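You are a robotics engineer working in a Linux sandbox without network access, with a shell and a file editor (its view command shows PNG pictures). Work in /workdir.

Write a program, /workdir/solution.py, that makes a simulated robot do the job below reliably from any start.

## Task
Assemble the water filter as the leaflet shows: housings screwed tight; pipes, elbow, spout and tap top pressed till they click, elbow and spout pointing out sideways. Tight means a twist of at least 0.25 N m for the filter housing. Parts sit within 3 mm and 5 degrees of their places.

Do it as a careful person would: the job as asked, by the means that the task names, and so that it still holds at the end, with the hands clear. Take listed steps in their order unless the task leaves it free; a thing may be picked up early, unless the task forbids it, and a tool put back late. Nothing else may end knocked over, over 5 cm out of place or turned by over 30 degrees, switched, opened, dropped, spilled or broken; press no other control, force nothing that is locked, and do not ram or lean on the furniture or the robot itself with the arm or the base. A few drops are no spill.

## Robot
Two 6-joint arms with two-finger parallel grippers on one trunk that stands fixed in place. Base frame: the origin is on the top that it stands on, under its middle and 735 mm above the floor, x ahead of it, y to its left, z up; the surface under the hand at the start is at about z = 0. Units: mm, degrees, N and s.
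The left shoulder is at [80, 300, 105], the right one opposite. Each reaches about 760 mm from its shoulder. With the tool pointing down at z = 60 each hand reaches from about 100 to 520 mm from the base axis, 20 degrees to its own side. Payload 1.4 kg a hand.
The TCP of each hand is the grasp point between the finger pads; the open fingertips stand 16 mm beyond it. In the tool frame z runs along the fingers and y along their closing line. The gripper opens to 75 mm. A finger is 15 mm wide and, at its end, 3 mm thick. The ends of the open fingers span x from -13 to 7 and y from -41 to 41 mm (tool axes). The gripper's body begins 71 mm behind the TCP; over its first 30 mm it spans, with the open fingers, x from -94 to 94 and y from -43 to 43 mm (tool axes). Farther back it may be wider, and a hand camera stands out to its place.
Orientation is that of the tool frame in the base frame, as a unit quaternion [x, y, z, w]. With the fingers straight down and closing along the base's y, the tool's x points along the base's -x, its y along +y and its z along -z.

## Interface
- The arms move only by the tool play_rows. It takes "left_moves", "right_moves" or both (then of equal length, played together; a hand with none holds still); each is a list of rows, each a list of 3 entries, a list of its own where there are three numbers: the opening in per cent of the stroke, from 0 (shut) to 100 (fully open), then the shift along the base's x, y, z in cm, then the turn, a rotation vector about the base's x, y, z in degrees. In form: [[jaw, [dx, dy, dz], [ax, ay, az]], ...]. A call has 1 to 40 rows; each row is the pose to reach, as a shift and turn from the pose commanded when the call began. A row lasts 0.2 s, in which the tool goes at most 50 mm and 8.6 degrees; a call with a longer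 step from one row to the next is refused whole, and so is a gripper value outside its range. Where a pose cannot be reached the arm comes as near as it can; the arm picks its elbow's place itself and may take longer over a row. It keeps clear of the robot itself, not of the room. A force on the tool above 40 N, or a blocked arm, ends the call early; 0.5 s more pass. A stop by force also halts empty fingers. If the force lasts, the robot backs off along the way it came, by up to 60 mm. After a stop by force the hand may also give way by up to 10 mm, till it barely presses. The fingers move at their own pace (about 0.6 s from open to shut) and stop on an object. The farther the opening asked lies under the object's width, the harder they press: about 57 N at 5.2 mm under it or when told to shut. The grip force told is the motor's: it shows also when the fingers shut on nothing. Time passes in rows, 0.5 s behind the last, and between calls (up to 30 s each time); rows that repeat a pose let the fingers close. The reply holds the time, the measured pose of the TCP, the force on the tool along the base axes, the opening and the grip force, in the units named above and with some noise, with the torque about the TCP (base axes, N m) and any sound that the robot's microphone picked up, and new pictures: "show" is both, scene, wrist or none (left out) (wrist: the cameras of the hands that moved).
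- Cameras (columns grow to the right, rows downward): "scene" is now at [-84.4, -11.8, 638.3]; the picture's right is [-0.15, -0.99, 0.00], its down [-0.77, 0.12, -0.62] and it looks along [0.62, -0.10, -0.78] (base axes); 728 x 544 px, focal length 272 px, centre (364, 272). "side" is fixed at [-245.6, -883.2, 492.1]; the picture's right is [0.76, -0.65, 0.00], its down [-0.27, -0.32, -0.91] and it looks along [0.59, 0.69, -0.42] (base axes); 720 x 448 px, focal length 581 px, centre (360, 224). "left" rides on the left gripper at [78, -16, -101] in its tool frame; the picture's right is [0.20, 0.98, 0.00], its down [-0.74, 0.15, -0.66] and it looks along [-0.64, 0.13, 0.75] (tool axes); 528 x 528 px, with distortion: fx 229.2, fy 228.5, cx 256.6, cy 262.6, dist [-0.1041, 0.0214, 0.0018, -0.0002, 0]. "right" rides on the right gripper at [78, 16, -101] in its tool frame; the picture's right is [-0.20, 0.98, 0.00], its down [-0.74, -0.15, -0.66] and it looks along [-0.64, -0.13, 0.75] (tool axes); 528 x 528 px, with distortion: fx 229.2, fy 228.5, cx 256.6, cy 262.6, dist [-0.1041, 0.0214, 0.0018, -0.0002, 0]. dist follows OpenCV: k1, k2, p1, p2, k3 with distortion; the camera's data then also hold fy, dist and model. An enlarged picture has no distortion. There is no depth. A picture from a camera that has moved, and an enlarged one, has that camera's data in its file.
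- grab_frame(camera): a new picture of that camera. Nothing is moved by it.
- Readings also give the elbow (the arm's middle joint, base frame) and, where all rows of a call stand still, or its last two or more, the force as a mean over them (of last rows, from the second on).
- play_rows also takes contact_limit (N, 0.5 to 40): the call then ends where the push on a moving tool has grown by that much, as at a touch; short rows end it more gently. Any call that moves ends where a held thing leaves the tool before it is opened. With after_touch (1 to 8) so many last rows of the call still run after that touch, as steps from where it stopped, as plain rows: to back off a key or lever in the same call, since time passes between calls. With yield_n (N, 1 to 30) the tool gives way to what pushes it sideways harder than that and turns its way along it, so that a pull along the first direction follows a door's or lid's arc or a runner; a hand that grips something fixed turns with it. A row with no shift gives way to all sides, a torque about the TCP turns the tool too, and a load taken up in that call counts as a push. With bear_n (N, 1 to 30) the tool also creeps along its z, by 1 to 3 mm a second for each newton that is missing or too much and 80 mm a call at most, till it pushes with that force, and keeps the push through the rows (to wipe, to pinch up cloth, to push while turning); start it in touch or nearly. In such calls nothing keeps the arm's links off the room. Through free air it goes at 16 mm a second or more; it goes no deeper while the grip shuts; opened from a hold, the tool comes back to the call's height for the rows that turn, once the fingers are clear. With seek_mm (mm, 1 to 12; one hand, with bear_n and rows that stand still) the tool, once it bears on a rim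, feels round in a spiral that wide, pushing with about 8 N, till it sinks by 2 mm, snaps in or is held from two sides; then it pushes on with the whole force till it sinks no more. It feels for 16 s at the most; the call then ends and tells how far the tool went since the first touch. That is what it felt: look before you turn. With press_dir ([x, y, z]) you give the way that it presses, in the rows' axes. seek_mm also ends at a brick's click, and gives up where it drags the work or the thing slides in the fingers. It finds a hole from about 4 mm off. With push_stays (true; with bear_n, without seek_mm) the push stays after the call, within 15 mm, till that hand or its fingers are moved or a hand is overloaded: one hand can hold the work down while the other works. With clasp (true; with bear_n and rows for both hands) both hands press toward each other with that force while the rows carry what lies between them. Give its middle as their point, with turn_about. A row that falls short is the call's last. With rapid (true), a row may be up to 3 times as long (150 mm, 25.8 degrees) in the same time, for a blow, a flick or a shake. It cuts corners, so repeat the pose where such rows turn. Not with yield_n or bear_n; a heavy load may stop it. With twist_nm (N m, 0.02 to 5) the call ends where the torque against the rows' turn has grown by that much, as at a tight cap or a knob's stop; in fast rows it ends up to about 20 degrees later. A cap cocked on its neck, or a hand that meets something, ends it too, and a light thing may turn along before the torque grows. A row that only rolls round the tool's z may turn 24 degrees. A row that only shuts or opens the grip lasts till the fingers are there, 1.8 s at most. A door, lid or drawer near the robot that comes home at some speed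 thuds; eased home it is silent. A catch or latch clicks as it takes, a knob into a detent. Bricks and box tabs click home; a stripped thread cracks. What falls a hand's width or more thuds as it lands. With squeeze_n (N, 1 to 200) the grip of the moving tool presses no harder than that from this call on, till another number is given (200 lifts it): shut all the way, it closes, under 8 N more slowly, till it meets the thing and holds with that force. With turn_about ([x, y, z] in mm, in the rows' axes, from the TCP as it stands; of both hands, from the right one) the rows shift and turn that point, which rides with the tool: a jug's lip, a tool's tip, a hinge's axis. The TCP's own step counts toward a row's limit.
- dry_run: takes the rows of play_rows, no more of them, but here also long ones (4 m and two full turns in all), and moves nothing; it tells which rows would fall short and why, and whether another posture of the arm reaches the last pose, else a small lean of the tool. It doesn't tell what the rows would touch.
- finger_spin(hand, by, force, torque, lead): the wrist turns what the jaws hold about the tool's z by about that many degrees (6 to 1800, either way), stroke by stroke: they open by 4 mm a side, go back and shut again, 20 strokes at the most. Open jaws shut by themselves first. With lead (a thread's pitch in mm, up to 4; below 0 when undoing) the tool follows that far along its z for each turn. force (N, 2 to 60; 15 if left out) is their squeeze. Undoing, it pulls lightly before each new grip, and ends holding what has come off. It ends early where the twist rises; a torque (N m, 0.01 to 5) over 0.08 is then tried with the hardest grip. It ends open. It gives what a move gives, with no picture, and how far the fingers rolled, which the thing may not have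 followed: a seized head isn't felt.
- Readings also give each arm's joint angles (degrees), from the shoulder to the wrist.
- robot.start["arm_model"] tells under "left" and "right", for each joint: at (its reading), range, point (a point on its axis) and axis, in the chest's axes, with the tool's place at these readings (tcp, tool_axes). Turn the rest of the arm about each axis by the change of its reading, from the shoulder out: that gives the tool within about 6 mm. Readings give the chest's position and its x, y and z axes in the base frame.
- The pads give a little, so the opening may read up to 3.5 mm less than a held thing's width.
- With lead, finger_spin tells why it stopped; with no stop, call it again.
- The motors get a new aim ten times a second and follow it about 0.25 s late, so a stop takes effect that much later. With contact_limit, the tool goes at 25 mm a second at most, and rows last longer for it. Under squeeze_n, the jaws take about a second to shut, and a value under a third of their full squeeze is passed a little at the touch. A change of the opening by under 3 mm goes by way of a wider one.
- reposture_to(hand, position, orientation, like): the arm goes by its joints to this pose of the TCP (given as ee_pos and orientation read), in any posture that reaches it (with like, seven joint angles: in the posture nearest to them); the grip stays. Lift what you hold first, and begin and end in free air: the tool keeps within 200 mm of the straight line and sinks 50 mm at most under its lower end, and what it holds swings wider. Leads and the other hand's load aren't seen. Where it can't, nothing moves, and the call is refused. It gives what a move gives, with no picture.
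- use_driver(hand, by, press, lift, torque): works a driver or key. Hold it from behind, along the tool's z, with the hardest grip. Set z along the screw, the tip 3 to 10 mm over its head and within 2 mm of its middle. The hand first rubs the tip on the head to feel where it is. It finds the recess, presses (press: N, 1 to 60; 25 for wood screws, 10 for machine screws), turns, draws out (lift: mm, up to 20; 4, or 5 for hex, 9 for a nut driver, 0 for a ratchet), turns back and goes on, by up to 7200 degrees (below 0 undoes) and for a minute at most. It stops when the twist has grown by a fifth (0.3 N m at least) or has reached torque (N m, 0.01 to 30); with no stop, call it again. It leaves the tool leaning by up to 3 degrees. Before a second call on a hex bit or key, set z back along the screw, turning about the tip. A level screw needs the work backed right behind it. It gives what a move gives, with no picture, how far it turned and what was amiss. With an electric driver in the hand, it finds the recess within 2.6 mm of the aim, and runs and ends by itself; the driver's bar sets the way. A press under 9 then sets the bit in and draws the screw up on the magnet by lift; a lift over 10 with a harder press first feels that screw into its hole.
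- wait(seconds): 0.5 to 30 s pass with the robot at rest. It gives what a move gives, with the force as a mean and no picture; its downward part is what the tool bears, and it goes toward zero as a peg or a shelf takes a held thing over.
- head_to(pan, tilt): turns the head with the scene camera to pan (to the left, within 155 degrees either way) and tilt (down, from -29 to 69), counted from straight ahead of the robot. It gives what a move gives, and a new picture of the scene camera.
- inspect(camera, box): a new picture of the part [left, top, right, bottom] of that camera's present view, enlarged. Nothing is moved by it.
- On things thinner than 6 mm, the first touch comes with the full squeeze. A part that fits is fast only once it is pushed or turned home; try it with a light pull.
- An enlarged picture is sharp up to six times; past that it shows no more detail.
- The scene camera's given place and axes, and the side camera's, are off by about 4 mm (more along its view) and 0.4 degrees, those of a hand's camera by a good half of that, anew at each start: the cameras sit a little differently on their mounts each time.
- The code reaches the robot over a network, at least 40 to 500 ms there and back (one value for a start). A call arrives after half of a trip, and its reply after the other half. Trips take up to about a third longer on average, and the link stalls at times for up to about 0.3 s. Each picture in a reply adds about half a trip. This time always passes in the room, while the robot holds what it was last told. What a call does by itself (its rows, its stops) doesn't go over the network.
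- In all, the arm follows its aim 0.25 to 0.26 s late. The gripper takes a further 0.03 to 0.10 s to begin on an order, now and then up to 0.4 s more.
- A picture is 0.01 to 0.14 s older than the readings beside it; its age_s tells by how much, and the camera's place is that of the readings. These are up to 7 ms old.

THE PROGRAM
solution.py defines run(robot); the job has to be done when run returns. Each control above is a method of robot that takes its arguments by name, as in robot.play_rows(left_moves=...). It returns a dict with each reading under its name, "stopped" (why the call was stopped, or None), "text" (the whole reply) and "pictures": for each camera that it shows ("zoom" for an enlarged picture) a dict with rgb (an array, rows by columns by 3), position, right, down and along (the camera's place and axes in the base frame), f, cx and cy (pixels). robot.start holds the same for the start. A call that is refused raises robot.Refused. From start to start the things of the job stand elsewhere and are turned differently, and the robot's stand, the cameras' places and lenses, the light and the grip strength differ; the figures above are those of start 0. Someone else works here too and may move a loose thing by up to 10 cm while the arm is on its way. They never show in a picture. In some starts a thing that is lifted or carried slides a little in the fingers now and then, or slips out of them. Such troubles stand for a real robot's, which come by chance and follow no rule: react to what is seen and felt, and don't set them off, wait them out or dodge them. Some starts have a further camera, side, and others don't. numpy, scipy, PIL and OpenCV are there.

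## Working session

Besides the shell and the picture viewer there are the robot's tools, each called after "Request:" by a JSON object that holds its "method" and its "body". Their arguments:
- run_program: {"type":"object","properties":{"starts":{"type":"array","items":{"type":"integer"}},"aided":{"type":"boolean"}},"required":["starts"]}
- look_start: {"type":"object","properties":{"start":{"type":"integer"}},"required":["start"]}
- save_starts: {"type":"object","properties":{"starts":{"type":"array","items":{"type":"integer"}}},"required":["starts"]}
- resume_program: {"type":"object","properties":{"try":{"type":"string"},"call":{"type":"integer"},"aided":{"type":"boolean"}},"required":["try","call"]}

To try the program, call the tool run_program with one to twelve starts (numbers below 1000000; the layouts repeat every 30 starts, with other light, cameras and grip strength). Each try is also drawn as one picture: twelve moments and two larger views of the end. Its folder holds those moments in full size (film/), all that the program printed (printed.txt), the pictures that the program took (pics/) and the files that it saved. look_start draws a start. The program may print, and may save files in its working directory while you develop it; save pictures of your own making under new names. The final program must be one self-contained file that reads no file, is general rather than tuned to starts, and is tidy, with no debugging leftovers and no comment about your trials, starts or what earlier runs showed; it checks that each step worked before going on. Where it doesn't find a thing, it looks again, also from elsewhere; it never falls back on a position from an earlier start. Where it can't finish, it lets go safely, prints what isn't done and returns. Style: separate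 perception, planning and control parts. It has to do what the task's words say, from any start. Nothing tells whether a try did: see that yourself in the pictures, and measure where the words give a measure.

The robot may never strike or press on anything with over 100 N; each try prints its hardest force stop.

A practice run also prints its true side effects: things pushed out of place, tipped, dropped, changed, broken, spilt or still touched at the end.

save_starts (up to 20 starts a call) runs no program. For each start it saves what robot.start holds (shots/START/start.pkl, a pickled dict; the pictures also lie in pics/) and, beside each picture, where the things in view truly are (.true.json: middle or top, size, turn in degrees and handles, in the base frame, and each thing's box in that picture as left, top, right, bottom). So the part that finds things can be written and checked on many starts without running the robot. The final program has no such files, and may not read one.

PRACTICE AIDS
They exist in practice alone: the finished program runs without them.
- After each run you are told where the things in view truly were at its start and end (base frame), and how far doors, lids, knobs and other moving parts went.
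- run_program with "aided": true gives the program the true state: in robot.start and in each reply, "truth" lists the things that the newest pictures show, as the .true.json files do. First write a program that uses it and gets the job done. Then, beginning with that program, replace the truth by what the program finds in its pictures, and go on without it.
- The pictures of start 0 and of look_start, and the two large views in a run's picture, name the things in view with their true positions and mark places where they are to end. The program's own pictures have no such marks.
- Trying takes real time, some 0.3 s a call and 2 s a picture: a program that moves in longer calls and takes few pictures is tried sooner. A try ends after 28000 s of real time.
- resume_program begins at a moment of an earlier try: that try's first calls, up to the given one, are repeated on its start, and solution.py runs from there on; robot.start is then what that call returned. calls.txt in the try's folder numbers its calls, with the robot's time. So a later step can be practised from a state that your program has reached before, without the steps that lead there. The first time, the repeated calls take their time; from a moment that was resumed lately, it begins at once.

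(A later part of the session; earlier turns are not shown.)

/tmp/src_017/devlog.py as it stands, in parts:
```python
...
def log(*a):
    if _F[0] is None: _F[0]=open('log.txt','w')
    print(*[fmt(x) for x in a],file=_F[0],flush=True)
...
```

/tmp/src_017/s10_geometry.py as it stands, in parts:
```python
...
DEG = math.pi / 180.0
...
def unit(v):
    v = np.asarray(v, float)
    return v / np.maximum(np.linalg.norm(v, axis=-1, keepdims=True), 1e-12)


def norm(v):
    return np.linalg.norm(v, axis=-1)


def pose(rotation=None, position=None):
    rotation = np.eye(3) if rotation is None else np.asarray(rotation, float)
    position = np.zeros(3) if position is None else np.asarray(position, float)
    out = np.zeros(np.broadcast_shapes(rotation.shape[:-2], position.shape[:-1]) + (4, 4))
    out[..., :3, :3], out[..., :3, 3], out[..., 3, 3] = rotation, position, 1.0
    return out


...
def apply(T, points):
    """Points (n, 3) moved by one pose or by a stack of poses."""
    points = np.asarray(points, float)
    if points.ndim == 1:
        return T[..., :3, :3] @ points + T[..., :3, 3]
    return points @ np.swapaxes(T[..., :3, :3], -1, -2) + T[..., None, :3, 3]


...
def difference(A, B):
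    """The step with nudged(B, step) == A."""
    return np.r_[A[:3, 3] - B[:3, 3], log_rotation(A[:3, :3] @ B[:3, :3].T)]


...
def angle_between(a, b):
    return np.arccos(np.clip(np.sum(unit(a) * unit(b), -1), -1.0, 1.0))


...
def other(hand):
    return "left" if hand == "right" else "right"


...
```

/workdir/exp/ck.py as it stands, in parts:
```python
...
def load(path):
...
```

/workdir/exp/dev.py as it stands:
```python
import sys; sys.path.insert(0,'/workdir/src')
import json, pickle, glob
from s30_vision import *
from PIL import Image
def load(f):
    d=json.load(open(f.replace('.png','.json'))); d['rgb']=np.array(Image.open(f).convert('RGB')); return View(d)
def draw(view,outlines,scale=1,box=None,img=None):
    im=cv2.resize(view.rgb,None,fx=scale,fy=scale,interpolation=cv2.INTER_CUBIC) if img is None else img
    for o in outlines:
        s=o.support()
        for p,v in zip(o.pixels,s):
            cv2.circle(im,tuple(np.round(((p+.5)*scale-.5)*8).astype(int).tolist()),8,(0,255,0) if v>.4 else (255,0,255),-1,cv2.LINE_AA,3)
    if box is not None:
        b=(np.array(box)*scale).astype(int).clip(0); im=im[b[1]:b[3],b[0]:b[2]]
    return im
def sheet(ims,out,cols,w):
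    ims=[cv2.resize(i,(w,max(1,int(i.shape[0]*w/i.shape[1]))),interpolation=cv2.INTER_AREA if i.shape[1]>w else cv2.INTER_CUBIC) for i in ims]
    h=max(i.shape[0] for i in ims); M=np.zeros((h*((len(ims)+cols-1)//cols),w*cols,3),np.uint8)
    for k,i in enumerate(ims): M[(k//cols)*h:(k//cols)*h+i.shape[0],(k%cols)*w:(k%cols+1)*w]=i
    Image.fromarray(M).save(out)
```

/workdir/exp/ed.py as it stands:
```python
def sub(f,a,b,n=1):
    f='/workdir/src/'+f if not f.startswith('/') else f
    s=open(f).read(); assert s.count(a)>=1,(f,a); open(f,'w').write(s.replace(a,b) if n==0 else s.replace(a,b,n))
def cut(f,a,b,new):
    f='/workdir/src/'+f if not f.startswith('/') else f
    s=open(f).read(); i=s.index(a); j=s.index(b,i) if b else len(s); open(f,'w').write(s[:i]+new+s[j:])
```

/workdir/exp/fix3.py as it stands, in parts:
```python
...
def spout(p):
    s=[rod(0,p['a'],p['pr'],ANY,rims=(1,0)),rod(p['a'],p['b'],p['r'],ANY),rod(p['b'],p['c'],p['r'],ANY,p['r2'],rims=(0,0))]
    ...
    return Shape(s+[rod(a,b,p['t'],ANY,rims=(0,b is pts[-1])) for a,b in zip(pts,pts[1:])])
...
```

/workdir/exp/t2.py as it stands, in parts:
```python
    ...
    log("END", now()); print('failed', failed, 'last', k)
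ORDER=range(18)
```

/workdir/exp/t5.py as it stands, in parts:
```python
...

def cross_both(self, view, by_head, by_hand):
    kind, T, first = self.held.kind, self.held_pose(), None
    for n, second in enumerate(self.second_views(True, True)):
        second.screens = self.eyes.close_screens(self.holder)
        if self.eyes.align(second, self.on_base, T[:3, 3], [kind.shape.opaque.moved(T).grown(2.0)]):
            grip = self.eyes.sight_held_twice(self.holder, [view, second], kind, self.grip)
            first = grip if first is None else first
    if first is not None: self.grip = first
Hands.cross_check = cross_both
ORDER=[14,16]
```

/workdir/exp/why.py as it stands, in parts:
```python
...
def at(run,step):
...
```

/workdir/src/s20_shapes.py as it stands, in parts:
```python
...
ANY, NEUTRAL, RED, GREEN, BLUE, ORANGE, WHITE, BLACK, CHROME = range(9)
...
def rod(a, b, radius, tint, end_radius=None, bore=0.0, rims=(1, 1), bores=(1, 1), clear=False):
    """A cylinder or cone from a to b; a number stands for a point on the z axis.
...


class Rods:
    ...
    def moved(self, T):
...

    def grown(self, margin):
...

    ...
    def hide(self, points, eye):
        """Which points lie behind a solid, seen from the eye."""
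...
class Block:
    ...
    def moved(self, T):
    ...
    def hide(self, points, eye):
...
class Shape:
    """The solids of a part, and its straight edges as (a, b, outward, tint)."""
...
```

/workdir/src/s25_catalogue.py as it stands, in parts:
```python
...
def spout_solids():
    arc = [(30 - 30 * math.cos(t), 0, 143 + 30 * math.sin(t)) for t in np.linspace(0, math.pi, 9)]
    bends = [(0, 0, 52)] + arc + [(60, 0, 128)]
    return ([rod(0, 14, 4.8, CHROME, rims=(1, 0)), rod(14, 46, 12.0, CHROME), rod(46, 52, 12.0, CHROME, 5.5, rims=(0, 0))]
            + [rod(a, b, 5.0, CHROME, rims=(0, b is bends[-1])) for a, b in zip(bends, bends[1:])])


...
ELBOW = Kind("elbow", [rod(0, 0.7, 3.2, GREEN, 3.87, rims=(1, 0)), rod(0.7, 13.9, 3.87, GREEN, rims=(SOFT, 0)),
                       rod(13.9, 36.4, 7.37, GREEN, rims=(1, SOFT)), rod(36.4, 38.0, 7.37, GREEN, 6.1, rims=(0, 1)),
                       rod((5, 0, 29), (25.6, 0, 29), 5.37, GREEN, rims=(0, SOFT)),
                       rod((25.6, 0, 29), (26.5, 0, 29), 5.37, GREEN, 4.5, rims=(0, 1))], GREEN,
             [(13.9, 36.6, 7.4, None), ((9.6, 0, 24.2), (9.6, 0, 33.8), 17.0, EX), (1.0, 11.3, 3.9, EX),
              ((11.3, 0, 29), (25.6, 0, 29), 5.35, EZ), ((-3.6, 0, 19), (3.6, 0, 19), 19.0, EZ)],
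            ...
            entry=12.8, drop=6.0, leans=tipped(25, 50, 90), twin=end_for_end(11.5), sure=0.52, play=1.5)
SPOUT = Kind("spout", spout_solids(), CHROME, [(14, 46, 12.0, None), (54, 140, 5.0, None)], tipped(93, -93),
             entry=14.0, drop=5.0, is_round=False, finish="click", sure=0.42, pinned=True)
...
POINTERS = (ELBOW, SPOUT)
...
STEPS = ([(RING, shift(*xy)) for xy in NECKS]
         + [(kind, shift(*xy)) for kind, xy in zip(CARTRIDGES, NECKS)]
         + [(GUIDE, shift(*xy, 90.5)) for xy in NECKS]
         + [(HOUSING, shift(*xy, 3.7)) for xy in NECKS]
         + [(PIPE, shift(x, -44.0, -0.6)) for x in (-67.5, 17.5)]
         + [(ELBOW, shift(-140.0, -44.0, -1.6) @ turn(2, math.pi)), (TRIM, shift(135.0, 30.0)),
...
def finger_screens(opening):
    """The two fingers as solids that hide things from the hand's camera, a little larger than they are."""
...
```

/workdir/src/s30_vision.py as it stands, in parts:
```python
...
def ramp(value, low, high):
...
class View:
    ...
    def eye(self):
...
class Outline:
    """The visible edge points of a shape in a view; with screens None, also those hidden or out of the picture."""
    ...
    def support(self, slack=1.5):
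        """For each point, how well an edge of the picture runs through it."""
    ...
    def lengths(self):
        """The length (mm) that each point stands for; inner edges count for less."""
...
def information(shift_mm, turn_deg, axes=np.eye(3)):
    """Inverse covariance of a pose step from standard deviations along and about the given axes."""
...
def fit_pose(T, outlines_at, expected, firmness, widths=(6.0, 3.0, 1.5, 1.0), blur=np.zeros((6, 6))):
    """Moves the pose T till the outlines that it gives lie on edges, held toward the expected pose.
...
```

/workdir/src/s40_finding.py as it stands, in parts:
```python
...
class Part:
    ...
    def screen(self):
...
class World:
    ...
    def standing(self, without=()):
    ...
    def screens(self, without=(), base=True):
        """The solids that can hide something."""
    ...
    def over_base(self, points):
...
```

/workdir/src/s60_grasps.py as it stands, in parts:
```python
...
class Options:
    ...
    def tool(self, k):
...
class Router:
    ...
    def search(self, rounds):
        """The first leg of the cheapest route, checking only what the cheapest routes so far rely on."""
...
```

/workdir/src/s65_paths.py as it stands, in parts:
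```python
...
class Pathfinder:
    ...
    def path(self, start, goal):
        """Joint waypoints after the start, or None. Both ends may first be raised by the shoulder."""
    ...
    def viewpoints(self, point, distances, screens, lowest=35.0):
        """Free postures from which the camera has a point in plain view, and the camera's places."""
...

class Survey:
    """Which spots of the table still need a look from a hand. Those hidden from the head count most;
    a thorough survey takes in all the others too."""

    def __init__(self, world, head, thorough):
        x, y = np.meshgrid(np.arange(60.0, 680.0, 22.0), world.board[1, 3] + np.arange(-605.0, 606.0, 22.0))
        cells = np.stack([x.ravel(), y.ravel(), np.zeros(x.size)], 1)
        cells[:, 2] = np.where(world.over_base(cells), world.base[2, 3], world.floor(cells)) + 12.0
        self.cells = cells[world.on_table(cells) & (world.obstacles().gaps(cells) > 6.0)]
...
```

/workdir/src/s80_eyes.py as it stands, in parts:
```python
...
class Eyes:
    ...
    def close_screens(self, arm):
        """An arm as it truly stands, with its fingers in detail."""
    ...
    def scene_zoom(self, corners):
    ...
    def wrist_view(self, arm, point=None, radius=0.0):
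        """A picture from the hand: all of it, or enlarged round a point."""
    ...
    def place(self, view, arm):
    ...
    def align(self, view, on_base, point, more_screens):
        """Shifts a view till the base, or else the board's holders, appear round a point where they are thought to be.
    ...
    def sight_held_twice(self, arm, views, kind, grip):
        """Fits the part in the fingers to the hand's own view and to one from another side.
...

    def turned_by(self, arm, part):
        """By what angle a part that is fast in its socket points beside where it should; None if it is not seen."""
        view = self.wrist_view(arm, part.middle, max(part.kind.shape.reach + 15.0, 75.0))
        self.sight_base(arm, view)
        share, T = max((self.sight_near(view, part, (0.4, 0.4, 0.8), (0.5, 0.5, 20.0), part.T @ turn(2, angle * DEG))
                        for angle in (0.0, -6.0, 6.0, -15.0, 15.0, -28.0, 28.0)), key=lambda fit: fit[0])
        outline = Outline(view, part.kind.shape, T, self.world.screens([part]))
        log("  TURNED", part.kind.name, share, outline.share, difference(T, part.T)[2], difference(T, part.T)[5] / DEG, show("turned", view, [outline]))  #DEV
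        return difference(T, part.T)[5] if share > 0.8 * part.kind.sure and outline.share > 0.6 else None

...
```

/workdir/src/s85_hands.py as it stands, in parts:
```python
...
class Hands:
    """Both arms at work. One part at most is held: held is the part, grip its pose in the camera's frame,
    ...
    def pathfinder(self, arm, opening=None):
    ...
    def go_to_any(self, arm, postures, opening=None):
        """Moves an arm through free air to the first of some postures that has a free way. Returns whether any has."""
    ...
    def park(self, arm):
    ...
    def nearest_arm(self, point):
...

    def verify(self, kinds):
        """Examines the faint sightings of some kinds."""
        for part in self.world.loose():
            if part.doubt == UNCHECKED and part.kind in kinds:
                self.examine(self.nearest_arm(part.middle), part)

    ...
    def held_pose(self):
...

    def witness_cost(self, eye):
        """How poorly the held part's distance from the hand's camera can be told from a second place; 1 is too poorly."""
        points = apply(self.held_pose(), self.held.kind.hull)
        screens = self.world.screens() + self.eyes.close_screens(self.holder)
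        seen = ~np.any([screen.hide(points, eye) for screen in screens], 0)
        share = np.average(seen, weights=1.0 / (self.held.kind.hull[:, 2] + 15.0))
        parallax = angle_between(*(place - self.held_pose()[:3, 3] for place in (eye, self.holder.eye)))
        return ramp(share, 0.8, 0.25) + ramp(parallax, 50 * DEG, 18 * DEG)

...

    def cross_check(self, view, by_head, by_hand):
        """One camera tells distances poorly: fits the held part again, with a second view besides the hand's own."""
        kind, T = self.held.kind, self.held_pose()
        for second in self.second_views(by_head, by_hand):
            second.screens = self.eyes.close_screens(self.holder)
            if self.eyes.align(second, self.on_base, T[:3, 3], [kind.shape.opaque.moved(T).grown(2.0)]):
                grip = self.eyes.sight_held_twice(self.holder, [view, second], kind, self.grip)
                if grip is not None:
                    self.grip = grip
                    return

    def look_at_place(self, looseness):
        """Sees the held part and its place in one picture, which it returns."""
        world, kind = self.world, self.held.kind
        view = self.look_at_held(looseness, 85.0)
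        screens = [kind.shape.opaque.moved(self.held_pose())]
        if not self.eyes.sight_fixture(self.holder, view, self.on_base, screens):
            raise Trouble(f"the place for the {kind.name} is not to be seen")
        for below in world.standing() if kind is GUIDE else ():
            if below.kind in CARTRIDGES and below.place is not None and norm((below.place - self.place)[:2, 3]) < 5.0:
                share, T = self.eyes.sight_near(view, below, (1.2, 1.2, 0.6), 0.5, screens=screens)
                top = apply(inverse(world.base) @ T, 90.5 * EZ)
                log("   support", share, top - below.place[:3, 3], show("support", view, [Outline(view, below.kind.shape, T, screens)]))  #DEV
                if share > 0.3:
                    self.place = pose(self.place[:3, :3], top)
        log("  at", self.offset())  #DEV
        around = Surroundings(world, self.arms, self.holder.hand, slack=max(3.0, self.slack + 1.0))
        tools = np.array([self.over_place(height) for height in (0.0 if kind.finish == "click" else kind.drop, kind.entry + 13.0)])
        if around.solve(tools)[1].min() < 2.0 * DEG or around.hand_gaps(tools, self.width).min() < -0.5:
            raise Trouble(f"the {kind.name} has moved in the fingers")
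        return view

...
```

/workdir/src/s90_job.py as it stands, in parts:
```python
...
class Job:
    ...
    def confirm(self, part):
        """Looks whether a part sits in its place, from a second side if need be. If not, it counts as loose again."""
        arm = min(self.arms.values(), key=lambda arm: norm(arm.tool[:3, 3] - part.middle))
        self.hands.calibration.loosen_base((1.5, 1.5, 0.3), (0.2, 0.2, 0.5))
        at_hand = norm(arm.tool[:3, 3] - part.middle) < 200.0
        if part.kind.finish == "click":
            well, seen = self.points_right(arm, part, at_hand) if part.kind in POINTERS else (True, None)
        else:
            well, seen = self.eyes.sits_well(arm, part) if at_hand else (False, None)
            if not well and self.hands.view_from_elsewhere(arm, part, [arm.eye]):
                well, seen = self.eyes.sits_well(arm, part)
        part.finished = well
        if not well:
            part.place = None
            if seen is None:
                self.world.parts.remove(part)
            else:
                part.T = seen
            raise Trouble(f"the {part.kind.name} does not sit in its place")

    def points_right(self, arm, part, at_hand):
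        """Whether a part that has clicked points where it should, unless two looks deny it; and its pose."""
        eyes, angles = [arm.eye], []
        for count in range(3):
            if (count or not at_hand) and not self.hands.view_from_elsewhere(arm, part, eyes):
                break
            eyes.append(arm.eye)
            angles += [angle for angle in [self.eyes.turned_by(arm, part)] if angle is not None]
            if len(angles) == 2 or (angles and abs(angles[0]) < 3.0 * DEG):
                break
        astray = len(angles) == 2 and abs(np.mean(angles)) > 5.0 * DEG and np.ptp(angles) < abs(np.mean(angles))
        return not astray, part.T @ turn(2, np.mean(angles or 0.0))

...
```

View /workdir/v/m.png

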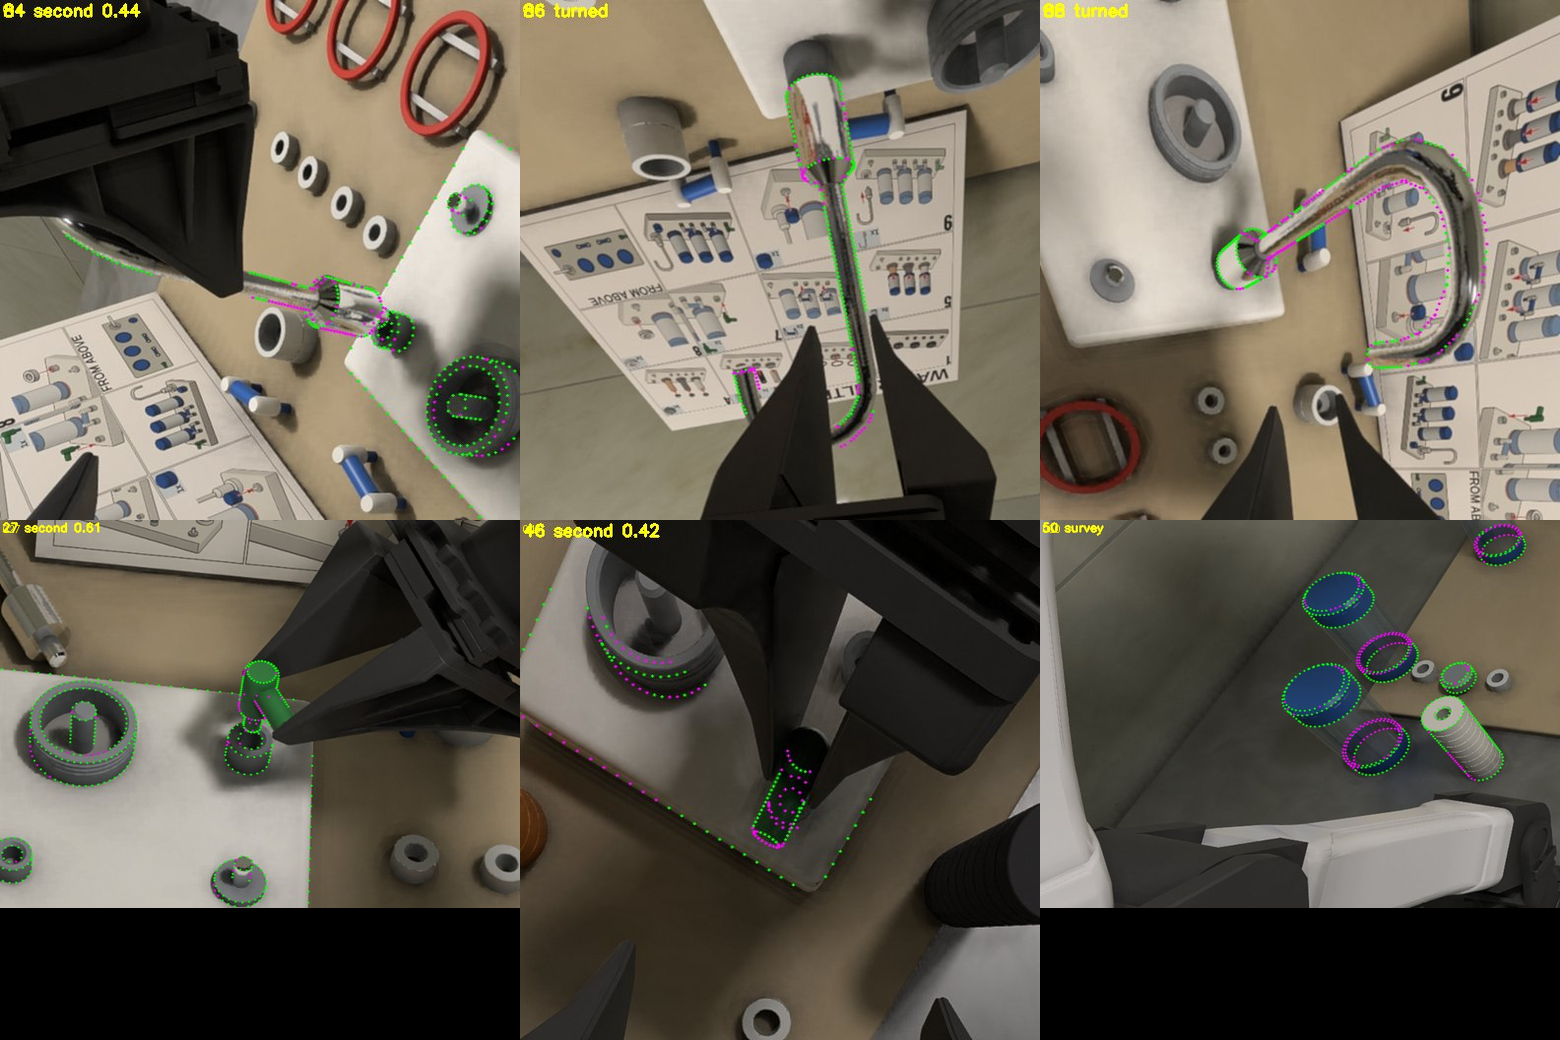

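```bash
cd /workdir && python3 - <<'E'
import glob,json
n=0
for f in glob.glob('shots/*/pics/*.true.json')+glob.glob('shots/*/*.true.json'):
    d=json.load(open(f)); th=d if isinstance(d,list) else d.get('things',[])
    for t in th:
        if 'spout' in t['name'] and n<4: print(f,t); n+=1
E
cd exp; cat >> why.py <<'E'
E
OMP_NUM_THREADS=1 python3 why.py 018_start10 16; grep -n "def route" -A8 ck.py | cut -c1-200; sed -n 40,70p dim3.py | cut -c1-220; grep -n "def " dev.py
```

```text
base [354.4 100.8  47.3] -89.71555147138152 place [385.  -34.   45.7] yb 100.89855892733536
part [510.2 126.5  21.1] up [-0.   1.  -0.1]
NONE take=True
   left first 307 30 tilt 4..39 mincost 0.5
   left last 166 74 tilt 30..90 mincost 1.4
   right first 298 4 tilt 26..39 mincost 1.4
   right last 75 35 tilt 45..90 mincost 1.7
22:def route(R):
23-    leg=R.best()
24-    if leg is None: return 'NONE take=%s'%R.can_take()
25-    tables={(way,hand):np.array([stop[way][hand].by_grasp() for stop in R.stops]).reshape(-1,len(g)) for way in (0,1) for hand,g in R.grasps.items()}
26-    legs,cost=R.cheapest(tables); out=[f'{cost:.1f}']
27-    for hand,grasp,take,leave,_,_ in legs:
28-        d=lambda o:(lambda k:f"tilt{angle_between(o.tool(k)[:3,2],-EZ)/DEG:.0f} c{o.cost[k]:.1f} at{o.part_pose(k)[:3,3].round()} up{o.part_pose(k)[2,:3].round(1)}{'S' if o.seated else ''}")(o.best
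29-        g=R.grasps[hand]
30-        out.append(f"  {hand} w{g.width[grasp]:.0f} gc{g.cost[grasp]:.1f} z{g.T[grasp][:3,2].round(1)}: {d(take[0]) if take[0] is not None else ''} > {d(leave[0])}")
    ims=sorted(glob.glob(f'{r}{s}/pics/*_zoom.png'))
    for t in tags:
        d=np.array(Image.open(f'{r}{s}/dbg/{t:03d}.jpg').resize((24,24),Image.BOX),float)
        key=lambda f:np.abs(np.array(Image.open(f).convert('RGB').resize((24,24),Image.BOX),float)-d).mean()
        data.append([min((f for f in ims if Image.open(f).size==(528,528)),key=key),None])
D=[]
for f,at in data:
    v=load(f)
    if at is not None: v=v.halved()
    D.append([v,init(v),None if at is None else norm(np.array(at)-v.eye)])
for it in range(6):
    sh=make(P)
    for d in D: d[1]=fit(d[0],sh,d[1],(3,2,1.3,1),d[2])
    def tot(P):
        sh=make(P); return sum(score(v,sh,T)*(3 if dep else 1) for v,T,dep in D)
    for k in range(10):
        P[k]+=max((tot(P+np.eye(10)[k]*x),x) for x in np.array([-.5,-.25,-.1,0,.1,.25,.5])*(.5 if k in(0,4,6,9) else 1))[1]
    print(P.round(2).tolist(),round(tot(P),3),flush=True)
sh=make(P); ims=[]
for v,T,dep in D:
    if dep: print('free depth',norm(apply(fit(v,sh,T,(3,2,1.3,1)),sh.middle)-v.eye),dep)
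    o=Outline(v,sh,T); c=o.pixels.mean(0); h=28/o.size; ims.append(draw(v,[o],2,(*(c-h),*(c+h))))
sheet(ims,'/workdir/v/m.png',5,300); print([round(score(v,sh,T),2) for v,T,_ in D])
5:def load(f):
7:def draw(view,outlines,scale=1,box=None,img=None):
16:def sheet(ims,out,cols,w):
```

```bash
cd /workdir && grep -H "SITS spout" runs/015_start*/log.txt runs/016_start*/log.txt | sed 's/SITS.*#/#/' | tr '\n' ' '; echo; cat exp/dev.py | cut -c1-200; cat exp/ck.py | head -21 | cut -c1-200
```

```text
runs/015_start0/log.txt:  #316 runs/015_start1/log.txt:  #334 runs/015_start15/log.txt:  #353 runs/015_start2/log.txt:  #303 runs/015_start3/log.txt:  #283 runs/015_start5/log.txt:  #347 runs/015_start7/log.txt:  #435 runs/015_start8/log.txt:  #297 runs/015_start9/log.txt:  #187 runs/016_start14/log.txt:  #114 runs/016_start15/log.txt:  #129 runs/016_start17/log.txt:  #154 runs/016_start2/log.txt:  #86 runs/016_start6/log.txt:  #148 
import sys; sys.path.insert(0,'/workdir/src')
import json, pickle, glob
from s30_vision import *
from PIL import Image
def load(f):
    d=json.load(open(f.replace('.png','.json'))); d['rgb']=np.array(Image.open(f).convert('RGB')); return View(d)
def draw(view,outlines,scale=1,box=None,img=None):
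    im=cv2.resize(view.rgb,None,fx=scale,fy=scale,interpolation=cv2.INTER_CUBIC) if img is None else img
    for o in outlines:
        s=o.support()
        for p,v in zip(o.pixels,s):
            cv2.circle(im,tuple(np.round(((p+.5)*scale-.5)*8).astype(int).tolist()),8,(0,255,0) if v>.4 else (255,0,255),-1,cv2.LINE_AA,3)
    if box is not None:
        b=(np.array(box)*scale).astype(int).clip(0); im=im[b[1]:b[3],b[0]:b[2]]
    return im
def sheet(ims,out,cols,w):
    ims=[cv2.resize(i,(w,max(1,int(i.shape[0]*w/i.shape[1]))),interpolation=cv2.INTER_AREA if i.shape[1]>w else cv2.INTER_CUBIC) for i in ims]
    h=max(i.shape[0] for i in ims); M=np.zeros((h*((len(ims)+cols-1)//cols),w*cols,3),np.uint8)
    for k,i in enumerate(ims): M[(k//cols)*h:(k//cols)*h+i.shape[0],(k%cols)*w:(k%cols+1)*w]=i
    Image.fromarray(M).save(out)
import os,sys
os.environ['OMP_NUM_THREADS']=os.environ['OPENBLAS_NUM_THREADS']='1'
sys.path.insert(0,'/workdir/src'); os.chdir('/workdir/exp')
import numpy as np, pickle
np.set_printoptions(precision=1,suppress=True,linewidth=170)
import s90_job as J
from s90_job import *
import devlog
def load(path):
    g=vars(J); names=devlog._named(g)
    names.update({k:v for k,v in g.items() if isinstance(v,type)})
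    class R: Refused=RuntimeError
    names['robot']=R(); names['none']={}
    class U(pickle.Unpickler):
        def persistent_load(s,k): return names[k]
        def find_class(s,m,n): return g[n] if n in g and isinstance(g[n],type) and 'numpy' not in m and 'scipy' not in m else super().find_class(m,n)
    job=U(open('/workdir/runs/'+path,'rb')).load(); W=job.world
    if not hasattr(W,'holders'):
        W.holders=W.board
        for p in W.parts: p.doubt=int(p.doubtful); p.misses=0
    return job
```

```bash
cd /workdir/exp && cat > dim4.py <<'E'
from ck import *
import dev,glob
from PIL import Image
def make(p):
    rc,z0,z1,z2,rt,H,R,leg,n=p; n=int(n)
    arc=[(R-R*math.cos(t),0,H+R*math.sin(t)) for t in np.linspace(0,math.pi,n+1)]
    b=[(0,0,z2)]+arc+[(2*R,0,leg)]
    return Shape([rod(0,z0,4.8,CHROME,rims=(1,0)),rod(z0,z1,rc,CHROME),rod(z1,z2,rc,CHROME,rt+.5,rims=(0,0))]+[rod(a,c,rt,CHROME,rims=(0,c is b[-1])) for a,c in zip(b,b[1:])])
D=[]
for s in (0,1,15,2,3,5,7,8,9):
    run=f'015_start{s}'; L=open(f'/workdir/runs/{run}/log.txt').read()
    m=re.search(r'STEP 17 .*?call (\d+)',L)
    if not m: continue
    job=load(f'{run}/ck/{m[1]}.pkl'); W=job.world; tag=re.search(r'SITS spout.*#(\d+)',L)[1]
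    d=np.array(Image.open(f'/workdir/runs/{run}/dbg/{int(tag):03d}.jpg').resize((24,24),Image.BOX),float)
    ims=sorted(glob.glob(f'/workdir/runs/{run}/pics/*_zoom.png'),key=lambda f:int(f.split('/')[-1].split('_')[0]))[-90:]
    f=min((f for f in ims if Image.open(f).size==(528,528)),key=lambda f:np.abs(np.array(Image.open(f).convert('RGB').resize((24,24),Image.BOX),float)-d).mean())
    v=dev.load(f); v.white=job.eyes.white.astype(np.float32); arm=min(job.arms.values(),key=lambda a:norm(a.eye-v.eye)); job.eyes.place(v,arm)
    p=[p for p in W.parts if p.kind is SPOUT][0]
    D.append([v,p.T,p.T,W.screens([p])])
def fit(d,sh,w):
    v,T,E,sc=d; return fit_pose(T,lambda M:[Outline(v,sh,M,sc)],E,information((.4,.4,.5),(.8,.8,10)),w)[0]
def score(d,sh):
    o=Outline(d[0],sh,d[1],d[3]); return (o.support(max(1.5,.3/o.size))*o.lengths()).sum()/o.lengths().sum()
P=np.array([12,14,46,52,5,143,30,128,8.])
sh=make(P)
for d in D: d[1]=fit(d,sh,(12,8,5,3,2,1.3))
print([round(score(d,sh),2) for d in D])
for it in range(5):
    tot=lambda P:(lambda sh:sum(score(d,sh) for d in D))(make(P))
    for k in range(9):
        st={0:.25,4:.25,8:0}.get(k,1.)*np.array([-3,-2,-1,-.5,0,.5,1,2,3]) if k<8 else np.array([6,8,10,12])-P[8]
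        P[k]+=max((tot(P+np.eye(9)[k]*x),x) for x in st)[1]
    sh=make(P)
    for d in D: d[1]=fit(d,sh,(6,4,2.5,1.5,1))
    print(P.round(2).tolist(),round(tot(P),3),flush=True)
for d in D: print(difference(d[1],d[2])[:3],difference(d[1],d[2])[3:]/DEG,round(score(d,sh),2))
dev.sheet([dev.draw(d[0],[Outline(d[0],sh,d[1],d[3],9)]) for d in D[:6]],'/workdir/v/m.png',3,500)
E
timeout 560 python3 dim4.py
```

```text
[np.float64(0.57), np.float64(0.55), np.float64(0.59), np.float64(0.56), np.float64(0.68), np.float64(0.51), np.float64(0.64), np.float64(0.59), np.float64(0.54)]
[12.12, 14.0, 46.0, 53.0, 4.75, 142.5, 30.0, 126.0, 12.0] 5.603
[12.12, 14.0, 46.0, 53.5, 4.62, 142.0, 30.0, 126.0, 12.0] 5.691
[12.12, 14.0, 46.0, 54.5, 4.62, 142.0, 30.0, 126.0, 12.0] 5.701
[12.25, 14.0, 46.0, 54.5, 4.62, 141.5, 30.0, 126.0, 12.0] 5.738
[12.25, 14.0, 46.0, 54.5, 4.62, 141.5, 30.0, 126.0, 12.0] 5.724
[ 0.3  0.3 -0.2] [-0.2 -0.2 -9.3] 0.67
[-0.3 -0.2  0.2] [-0.4 -0.1 -7.8] 0.63
[ 0.3 -0.1  0.3] [ 0.5 -0.2 10. ] 0.63
[-0.2 -0.1  0.1] [-0.2 -0.1 -4.5] 0.67
[ 0.2 -0.   0.1] [-0.4 -0.5 -0. ] 0.7
[-0.2  0.3 -0.2] [  0.2  -0.5 -10.4] 0.63
[0.2 0.1 0.2] [-0.  -0.3  1.9] 0.58
[ 0.2 -0.6  0.9] [-0.2  0.9 -0.8] 0.61
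[-0.  -0.   0.4] [ 0.  -0.1 11. ] 0.62
```

View /workdir/v/m.png

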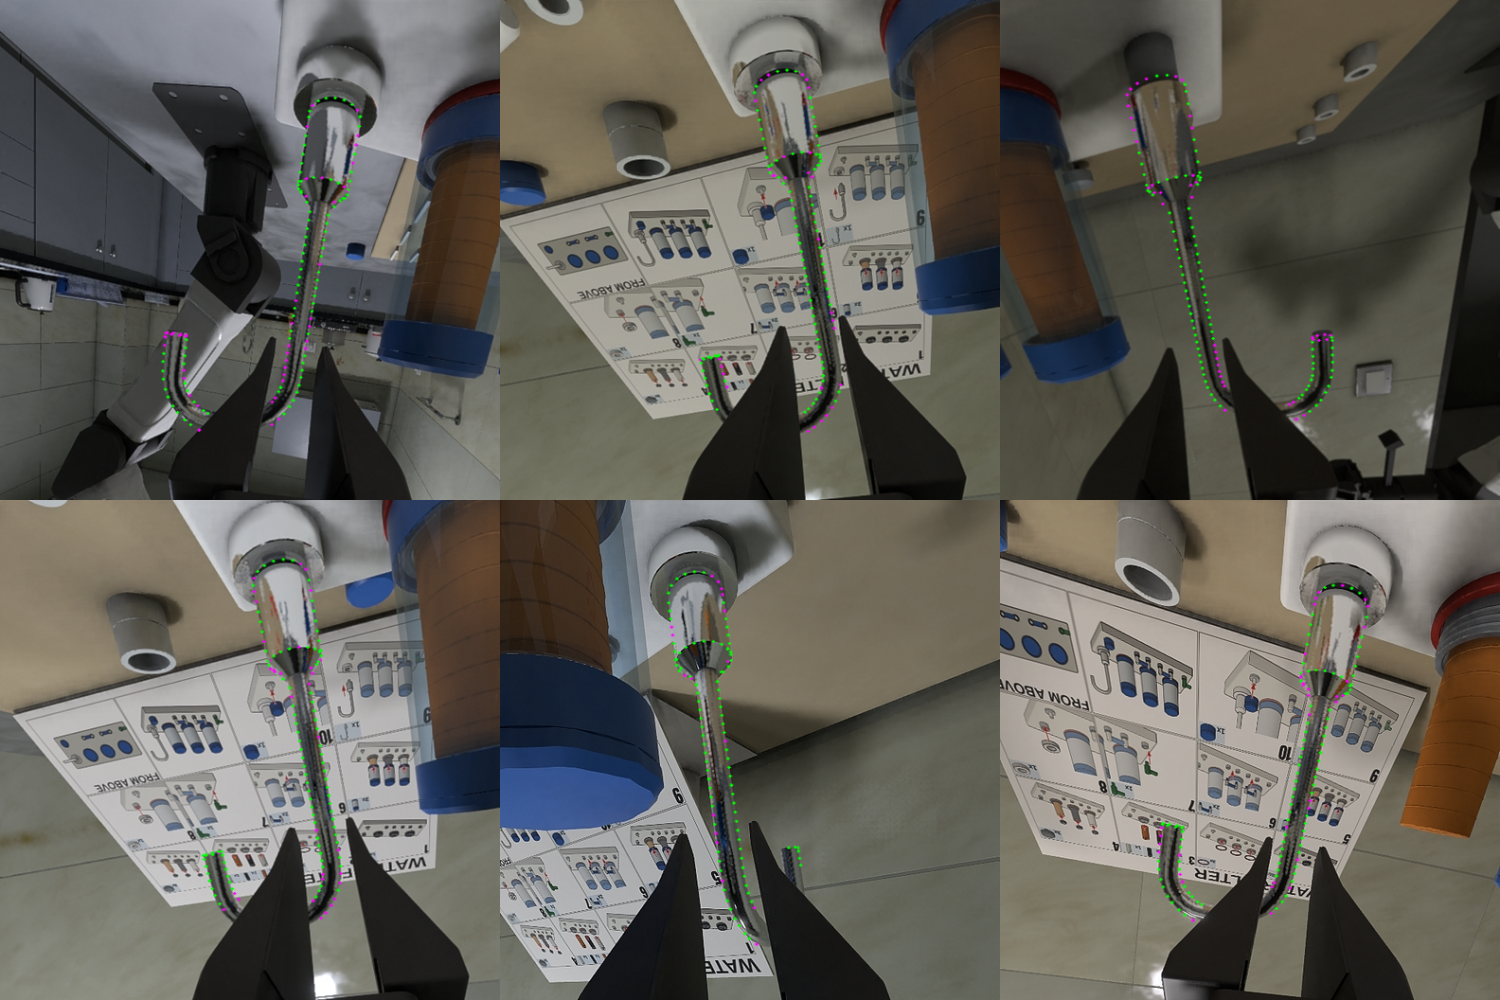

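```bash
cd /workdir/exp && python3 - <<'E'
s=open('dim4.py').read()
s=s[:s.index("P=np.array([12,")].replace("(.8,.8,10)","(.6,.6,YAW)")
s+='''
YAW=0.5
for d in D: d[1]=d[2]
def run(P,w=(10,6,4,2.5,1.5,1)):
    sh=make(P); out=[]
    for d in D:
        e=list(d); e[1]=fit(d,sh,w); out.append((score(e,sh),difference(e[1],d[2])[5]/DEG,e[1]))
    return out
for R in (28,28.5,29,29.5,30,31):
  for H in (140,142,144):
    o=run([12.1,14,46,54,4.65,H,R,126,12]); print(R,H,round(sum(x[0] for x in o),2),np.array([x[1] for x in o]),flush=True)
'''
open('dim5.py','w').write(s)
E
timeout 560 python3 dim5.py
```

```text
28 140 5.22 [ 0.1  0.   0.  -0.2 -0.1 -0.   0.1 -0.3 -0.1]
28 142 5.14 [ 0.1  0.   0.1 -0.1 -0.1 -0.2  0.  -0.3 -0.2]
28 144 5.02 [ 0.  -0.1  0.1  0.  -0.1 -0.  -0.  -0.3 -0.2]
28.5 140 5.28 [ 0.2  0.2  0.2 -0.1 -0.2 -0.  -0.1 -1.  -0.1]
28.5 142 5.25 [-0.1  0.3  0.3 -0.   0.6 -0.   0.  -0.9  0.1]
28.5 144 5.09 [ 0.1  0.2  0.1 -0.2  0.6 -0.   0.2 -0.9 -0.1]
29 140 5.32 [-0.  -0.   0.   0.2  0.5  0.1 -0.3 -0.9 -0.1]
29 142 5.3 [-0.1 -0.   0.1  0.2  0.4 -0.2 -0.2 -0.7 -0.1]
29 144 5.1 [-0.4 -0.2  0.  -0.1  0.4 -0.1  0.  -0.7 -0. ]
29.5 140 5.31 [-0.2  0.3  0.4 -0.2  0.2 -0.2 -0.1 -0.5 -0.1]
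29.5 142 5.33 [-0.2  0.2  0.4 -0.1  0.2 -0.6  0.1 -0.4  0.9]
29.5 144 5.27 [-0.2  0.1  0.3 -0.1  0.1 -0.6 -0.2 -0.2  0.8]
30 140 5.41 [-0.3 -0.1  0.4  0.  -0.1 -0.2  0.1 -0.   0.6]
30 142 5.45 [-0.3 -0.1  0.2 -1.2 -0.  -0.5  0.4 -0.   0.7]
30 144 5.38 [-0.3  0.   0.6 -1.  -0.1 -0.5  0.4 -0.   0.5]
31 140 5.63 [ 0.2 -0.3  0.4 -0.1 -0.6 -0.1 -0.4  0.4 -0.1]
31 142 5.65 [ 0.2 -0.5  0.3 -0.3 -0.5 -0.1 -0.1  0.5 -0.1]
31 144 5.56 [ 0.1 -0.5  0.3 -0.1 -0.6 -0.1  0.1  0.5 -0.1]
```

```bash
cd /workdir/exp && python3 - <<'E'
s=open('dim5.py').read()
s=s[:s.index("for R in (28")]
s+='''
YAW=1.0
P=np.array([12.1,14,46,54,4.65,141,31,126,12])
tot=lambda P:sum(x[0] for x in run(P,(6,3.5,2,1.2)))
for it in range(2):
    for k,st in ((6,.5),(5,1),(7,1.5),(4,.15),(0,.2),(3,1.5),(2,1),(1,.7)):
        r=[(round(tot(P+np.eye(9)[k]*x*st),2),x*st) for x in (-2,-1,0,1,2)]; P[k]+=max(r)[1]; print(k,P[k].round(2),[float(a) for a,_ in r],flush=True)
print(P); YAW=10; print(np.array([x[1] for x in run(P)]))
'''
open('dim6.py','w').write(s)
E
timeout 570 python3 dim6.py
```

```text
6 31.5 [5.45, 5.59, 5.67, 5.67, 5.59]
5 141.0 [5.57, 5.61, 5.67, 5.61, 5.53]
7 126.0 [5.45, 5.53, 5.67, 5.58, 5.5]
4 4.65 [5.48, 5.61, 5.67, 5.58, 5.44]
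0 12.1 [5.63, 5.64, 5.67, 5.66, 5.6]
3 54.0 [5.67, 5.65, 5.67, 5.62, 5.55]
2 45.0 [5.52, 5.69, 5.67, 5.62, 5.51]
1 14.0 [5.58, 5.58, 5.69, 5.65, 5.51]
6 31.5 [5.57, 5.69, 5.69, 5.67, 5.58]
5 141.0 [5.58, 5.64, 5.69, 5.62, 5.59]
7 126.0 [5.48, 5.56, 5.69, 5.55, 5.53]
4 4.65 [5.48, 5.62, 5.69, 5.64, 5.49]
0 12.3 [5.59, 5.64, 5.69, 5.7, 5.67]
3 52.5 [5.69, 5.71, 5.7, 5.65, 5.62]
2 45.0 [5.42, 5.56, 5.71, 5.66, 5.57]
1 14.0 [5.55, 5.58, 5.71, 5.67, 5.49]
[ 12.3  14.   45.   52.5   4.7 141.   31.5 126.   12. ]
[-2.  -9.6  2.   0.1 -0.8 -6.   0.1  3.1  2.8]
```

```bash
cd /workdir && grep -h TRUTH runs/018_start14/log.txt | cut -c1-900; grep -h TOLD runs/016_start1[45]/log.txt | cut -c1-260 | head -5; grep -h TRUTH runs/015_start[02]/log.txt | cut -c1-900
```

```text
TRUTH base (350.00 -98.00 43.00) -90.00 0 | cartr [-413, -40, 19] y150 t0 | pipe [107, 115, -13] y-8 t0 | pipe [238, 146, -13] y-166 t0 | ring [505, 148, -37] y-45 t0 | housi [-138, 159, 29] y-114 t0 | housi [-148, -167, 17] y-64 t0 | housi [-305, 184, 29] y163 t0 | guide [-411, 87, -19] y159 t0 | guide [-258, 54, -19] y103 t0 | guide [-301, -150, -31] y-131 t0 | cartr [-493, -71, 7] y-3 t0 | ring [225, -80, -20] y0 t0 | ring [310, -80, -20] y0 t0 | ring [395, -80, -20] y0 t0 | cartr [-380, -167, 7] y-115 t0
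TOLD holder ((lter base (350.00 -98.00 43.00) -90.00 0) (link pipe (355.00 -333.00 30.00) -89.00 0) (link pipe (496.00 -336.00 30.00) 104.00 0)) believed -89.97
TOLD clicked ((lter base (350.00 -98.00 43.00) -90.00 0)) believed -90.13
TOLD twisted ((lter base (350.00 -98.00 43.00) -90.00 0)) believed -90.13
TOLD end ((lter base (350.00 -98.00 43.00) -90.00 0) (link pipe (306.00 -31.00 65.00) -90.00 0) (link pipe (496.00 -336.00 30.00) 104.00 0)) believed -90.02
TOLD end ((lter base (350.00 -98.00 43.00) -90.00 0) (seal ring (270.00 -323.00 23.00) -90.00 0) (seal ring (270.00 -408.00 23.00) -90.00 0) (seal ring (270.00 -493.00 23.00) -90.00 0) (trim ring (380.00 -232.00 53.00) -180.00 0)) believed -90.02
TRUTH base (311.00 -145.00 41.00) 164.00 1 | cartr [-24, 26, 55] y-5 t1 | pipe [18, -45, 22] y179 t1 | pipe [-67, -44, 23] y0 t1 | ring [135, 28, 8] y-105 t1 | housi [-24, 27, 69] y88 t1 | housi [61, 27, 68] y-14 t1 | housi [-109, 27, 70] y179 t1 | guide [61, 26, 105] y-121 t1 | guide [-23, 27, 106] y-34 t1 | guide [-107, 28, 107] y29 t1 | cartr [60, 26, 53] y90 t1 | ring [-110, 28, 8] y13 t1 | ring [-25, 27, 7] y-136 t1 | ring [59, 26, 6] y-151 t1 | cartr [-109, 27, 56] y-91 t1
TRUTH base (350.00 102.00 43.00) -90.00 0 | cartr [-25, 28, 54] y-61 t0 | pipe [-68, -44, 22] y179 t0 | pipe [17, -44, 22] y-2 t0 | ring [135, 30, 10] y87 t0 | housi [60, 27, 68] y167 t0 | housi [-110, 27, 68] y-174 t0 | housi [-25, 27, 68] y-93 t0 | guide [-110, 27, 106] y99 t0 | guide [-25, 28, 106] y-76 t0 | guide [60, 26, 106] y-20 t0 | cartr [60, 27, 54] y136 t180 | ring [-111, 27, 6] y31 t0 | ring [-27, 27, 6] y1 t0 | ring [60, 26, 6] y-46 t0 | cartr [-110, 27, 54] y-93 t0
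```

```bash
cd /workdir && cat > /tmp/e4.py <<'E'
import sys; sys.path.insert(0,'/workdir/exp')
from ed import *
f='s25_catalogue.py'
cut(f,'    arc = [(30 - 30','            + [rod(a, b, 5.0','''    arc = [(31.2 - 31.2 * math.cos(t), 0, 141 + 31.2 * math.sin(t)) for t in np.linspace(0, math.pi, 11)]
    bends = [(0, 0, 53)] + arc + [(62.4, 0, 126)]
    return ([rod(0, 14, 4.7, CHROME, rims=(1, 0)), rod(14, 45.3, 12.1, CHROME), rod(45.3, 53, 12.1, CHROME, 5.2, rims=(0, 0))]
''')
sub(f,"[rod(a, b, 5.0, CHROME","[rod(a, b, 4.65, CHROME")
sub(f,"[(14, 46, 12.0, None), (54, 140, 5.0, None)]","[(14, 45.3, 12.0, None), (55, 139, 5.0, None)]")
f='s85_hands.py'
cut(f,'    def witness_cost(self, eye):','    def look_at_place','''    def cross_check(self, view, by_head, by_hand):
        """One camera tells distances poorly: fits the held part again, with a second view besides the hand's own."""
        kind, T, free = self.held.kind, self.held_pose(), self.arms[other(self.holder.hand)]
        same_side = lambda eye: ramp(angle_between(eye - T[:3, 3], view.eye - T[:3, 3]), 50 * DEG, 18 * DEG)
        for second in self.witnesses(kind, T, same_side, by_head, [free] * by_hand):
            grip = self.eyes.sight_held_twice(self.holder, [view, second], kind, self.grip)
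            if grip is not None:
                self.grip = grip
                return

''')
sub(f,'''    def verify(self, kinds):''','''    def witnesses(self, kind, T, penalty, by_head, arms):
        """Enlarged views of a part at a socket, aligned with that socket: from the head, then from some free arms.
        penalty: for a camera's place, by how much it is the wrong one; from 1 on it is of no use."""
        world, eyes = self.world, self.eyes
        middle, radius = apply(T, 0.8 * kind.shape.middle), max(80.0, kind.shape.reach + 30.0)
        holder = eyes.close_screens(self.holder) if self.holder else []
        screens = holder + world.screens([part for part in world.standing() if part.kind is kind])
        cost = lambda eye: penalty(eye) + hidden_cost(kind, T, eye, screens)
        aligned = lambda view: eyes.align(view, world.over_base(T[:3, 3]), T[:3, 3], [kind.shape.opaque.moved(T).grown(2.0)])
        log("   head cost", cost(eyes.head.eye))  #DEV
        if by_head and cost(eyes.head.eye) < 0.7:
            view = eyes.scene_zoom(middle + 0.7 * radius * np.array(list(itertools.product((-1, 1), repeat=3))))
            view.screens = holder or view.screens
            if aligned(view):
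                yield view
        for arm in filter(self.is_calibrated, arms):
            postures, places = self.pathfinder(arm).viewpoints(middle, (radius + 130.0, 420.0), [], 25.0)
            costs = np.array([cost(eye) for eye in places[:50]])
            order = np.argsort(costs + 0.12 * np.abs(postures[:50] - arm.q).max(1))
            log("   hand costs", np.sort(costs)[:4])  #DEV
            if self.go_to_any(arm, postures[order[costs[order] < 1.0]]):
                view = eyes.wrist_view(arm, middle, radius)
                view.screens = eyes.finger_screens(arm) + holder
                self.park(arm)
                if aligned(view):
                    yield view

    def verify(self, kinds):''')
f='s65_paths.py'
sub(f,'''class Survey:''','''def hidden_cost(kind, T, eye, screens):
    """From 0 to 1, for how much of a part's lower end is hidden from a camera, and of its tip if it has to point a way."""
    seen = ~np.any([screen.hide(apply(T, kind.hull), eye) for screen in screens], 0)
    cost = ramp(np.average(seen, weights=1.0 / (kind.hull[:, 2] + 15.0)), 0.8, 0.25)
    tip = kind.hull[:, 0] > 0.6 * kind.hull[:, 0].max()
    return cost + 0.6 * ramp(seen[tip].mean(), 0.8, 0.2) * (kind in POINTERS)


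class Survey:''')
f='s80_eyes.py'
cut(f,'    def turned_by(self','        share, T = max(','''    def turned_by(self, view, part):
        """By what angle a part that is fast in its socket points beside where it should; None if it is not seen."""
''')
sub(f,"(0.4, 0.4, 0.8), (0.5, 0.5, 20.0)","(0.5, 0.5, 0.8), (0.7, 0.7, 20.0)")
f='s90_job.py'
cut(f,'    def points_right(self','        astray =','''    def points_right(self, part):
        """Whether a part that has clicked points where it should, unless two looks from above deny it; and its pose."""
        hands, angles = self.hands, []
        from_low = lambda eye: ramp(unit(eye - part.middle)[2], 0.9, 0.5)
        for arm in self.arms.values():
            hands.park(arm)
        for view in hands.witnesses(part.kind, part.T, from_low, True, [hands.nearest_arm(part.middle)] * 2):
            angles += [angle for angle in [self.eyes.turned_by(view, part)] if angle is not None]
            if len(angles) == 2 or (angles and abs(angles[0]) < 3.0 * DEG):
                break
''')
sub(f,"self.points_right(arm, part, at_hand)","self.points_right(part)")
sub(f,'''        at_hand = norm(arm.tool[:3, 3] - part.middle) < 200.0
''','')
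sub(f,"if at_hand else (False, None)","if norm(arm.tool[:3, 3] - part.middle) < 200.0 else (False, None)")
s=open('/workdir/exp/t2.py').read()
s=s.replace("ORDER=range(18)","")
s+='''
def cross_both(self, view, by_head, by_hand):
    kind, T, free, first = self.held.kind, self.held_pose(), self.arms[other(self.holder.hand)], None
    same_side = lambda eye: ramp(angle_between(eye - T[:3, 3], view.eye - T[:3, 3]), 50 * DEG, 18 * DEG)
    for second in self.witnesses(kind, T, same_side, True, [free] * by_hand):
        grip = self.eyes.sight_held_twice(self.holder, [view, second], kind, self.grip)
        first = grip if first is None else first
    if first is not None: self.grip = first
Hands.cross_check = cross_both
_pr = Job.points_right
def pr(self, part):
    out = _pr(self, part)
    for view in self.hands.witnesses(part.kind, part.T, lambda eye: ramp(unit(eye - part.middle)[2], 0.95, 0.6), False, [self.hands.nearest_arm(part.middle)]): self.eyes.turned_by(view, part)
    return out
Job.points_right = pr
ORDER=range(18)
'''
open('/workdir/exp/t5.py','w').write(s)
E
python3 /tmp/e4.py && python3 build.py dev exp/t5.py && python3 exp/lint.py | tail -8; cd exp && cat > /tmp/t.py <<'E'
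from why import *
job=at('018_start14',16); W=job.world; H=job.hands
p=[p for p in W.parts if p.kind is ELBOW][0]
print(hidden_cost(ELBOW,p.T,job.eyes.head.eye,W.screens([p])), SPOUT.shape.reach, len(SPOUT.hull), len(ELBOW.hull), (SPOUT.hull[:,0]>.6*SPOUT.hull[:,0].max()).sum(), (ELBOW.hull[:,0]>.6*ELBOW.hull[:,0].max()).sum())
print([hidden_cost(k,W.base@pl,job.eyes.head.eye,W.screens([p])).round(2) for k,pl in STEPS])
E
cp /tmp/t.py t_.py; python3 t_.py
```

```text
3495 lines
unused local firmness sight_held_twice
unused local M lambda
unused local eyes view_from_elsewhere
unused local slack cheapest
unused local by_head cross_both
never used ['deadline', 'restore', 'run']
unknown attrs ['CDLL', 'LOCK_EX', 'LOCK_NB', 'Refused', 'STEP', 'environ', 'equations', 'flock', 'format_exc', 'grab_frame', 'head_to', 'inspect', 'mallopt', 'play_rows', 'reposture_to', 'truth', 'vertices']
long lines 34
0.0 93.7721257866476 44 40 6 6
[np.float64(0.26), np.float64(0.21), np.float64(0.21), np.float64(0.04), np.float64(0.12), np.float64(0.06), np.float64(0.0), np.float64(0.0), np.float64(0.0), np.float64(0.0), np.float64(0.0), np.float64(0.0), np.float64(0.07), np.float64(0.07), np.float64(0.0), np.float64(0.0), np.float64(0.0), np.float64(0.0)]
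```

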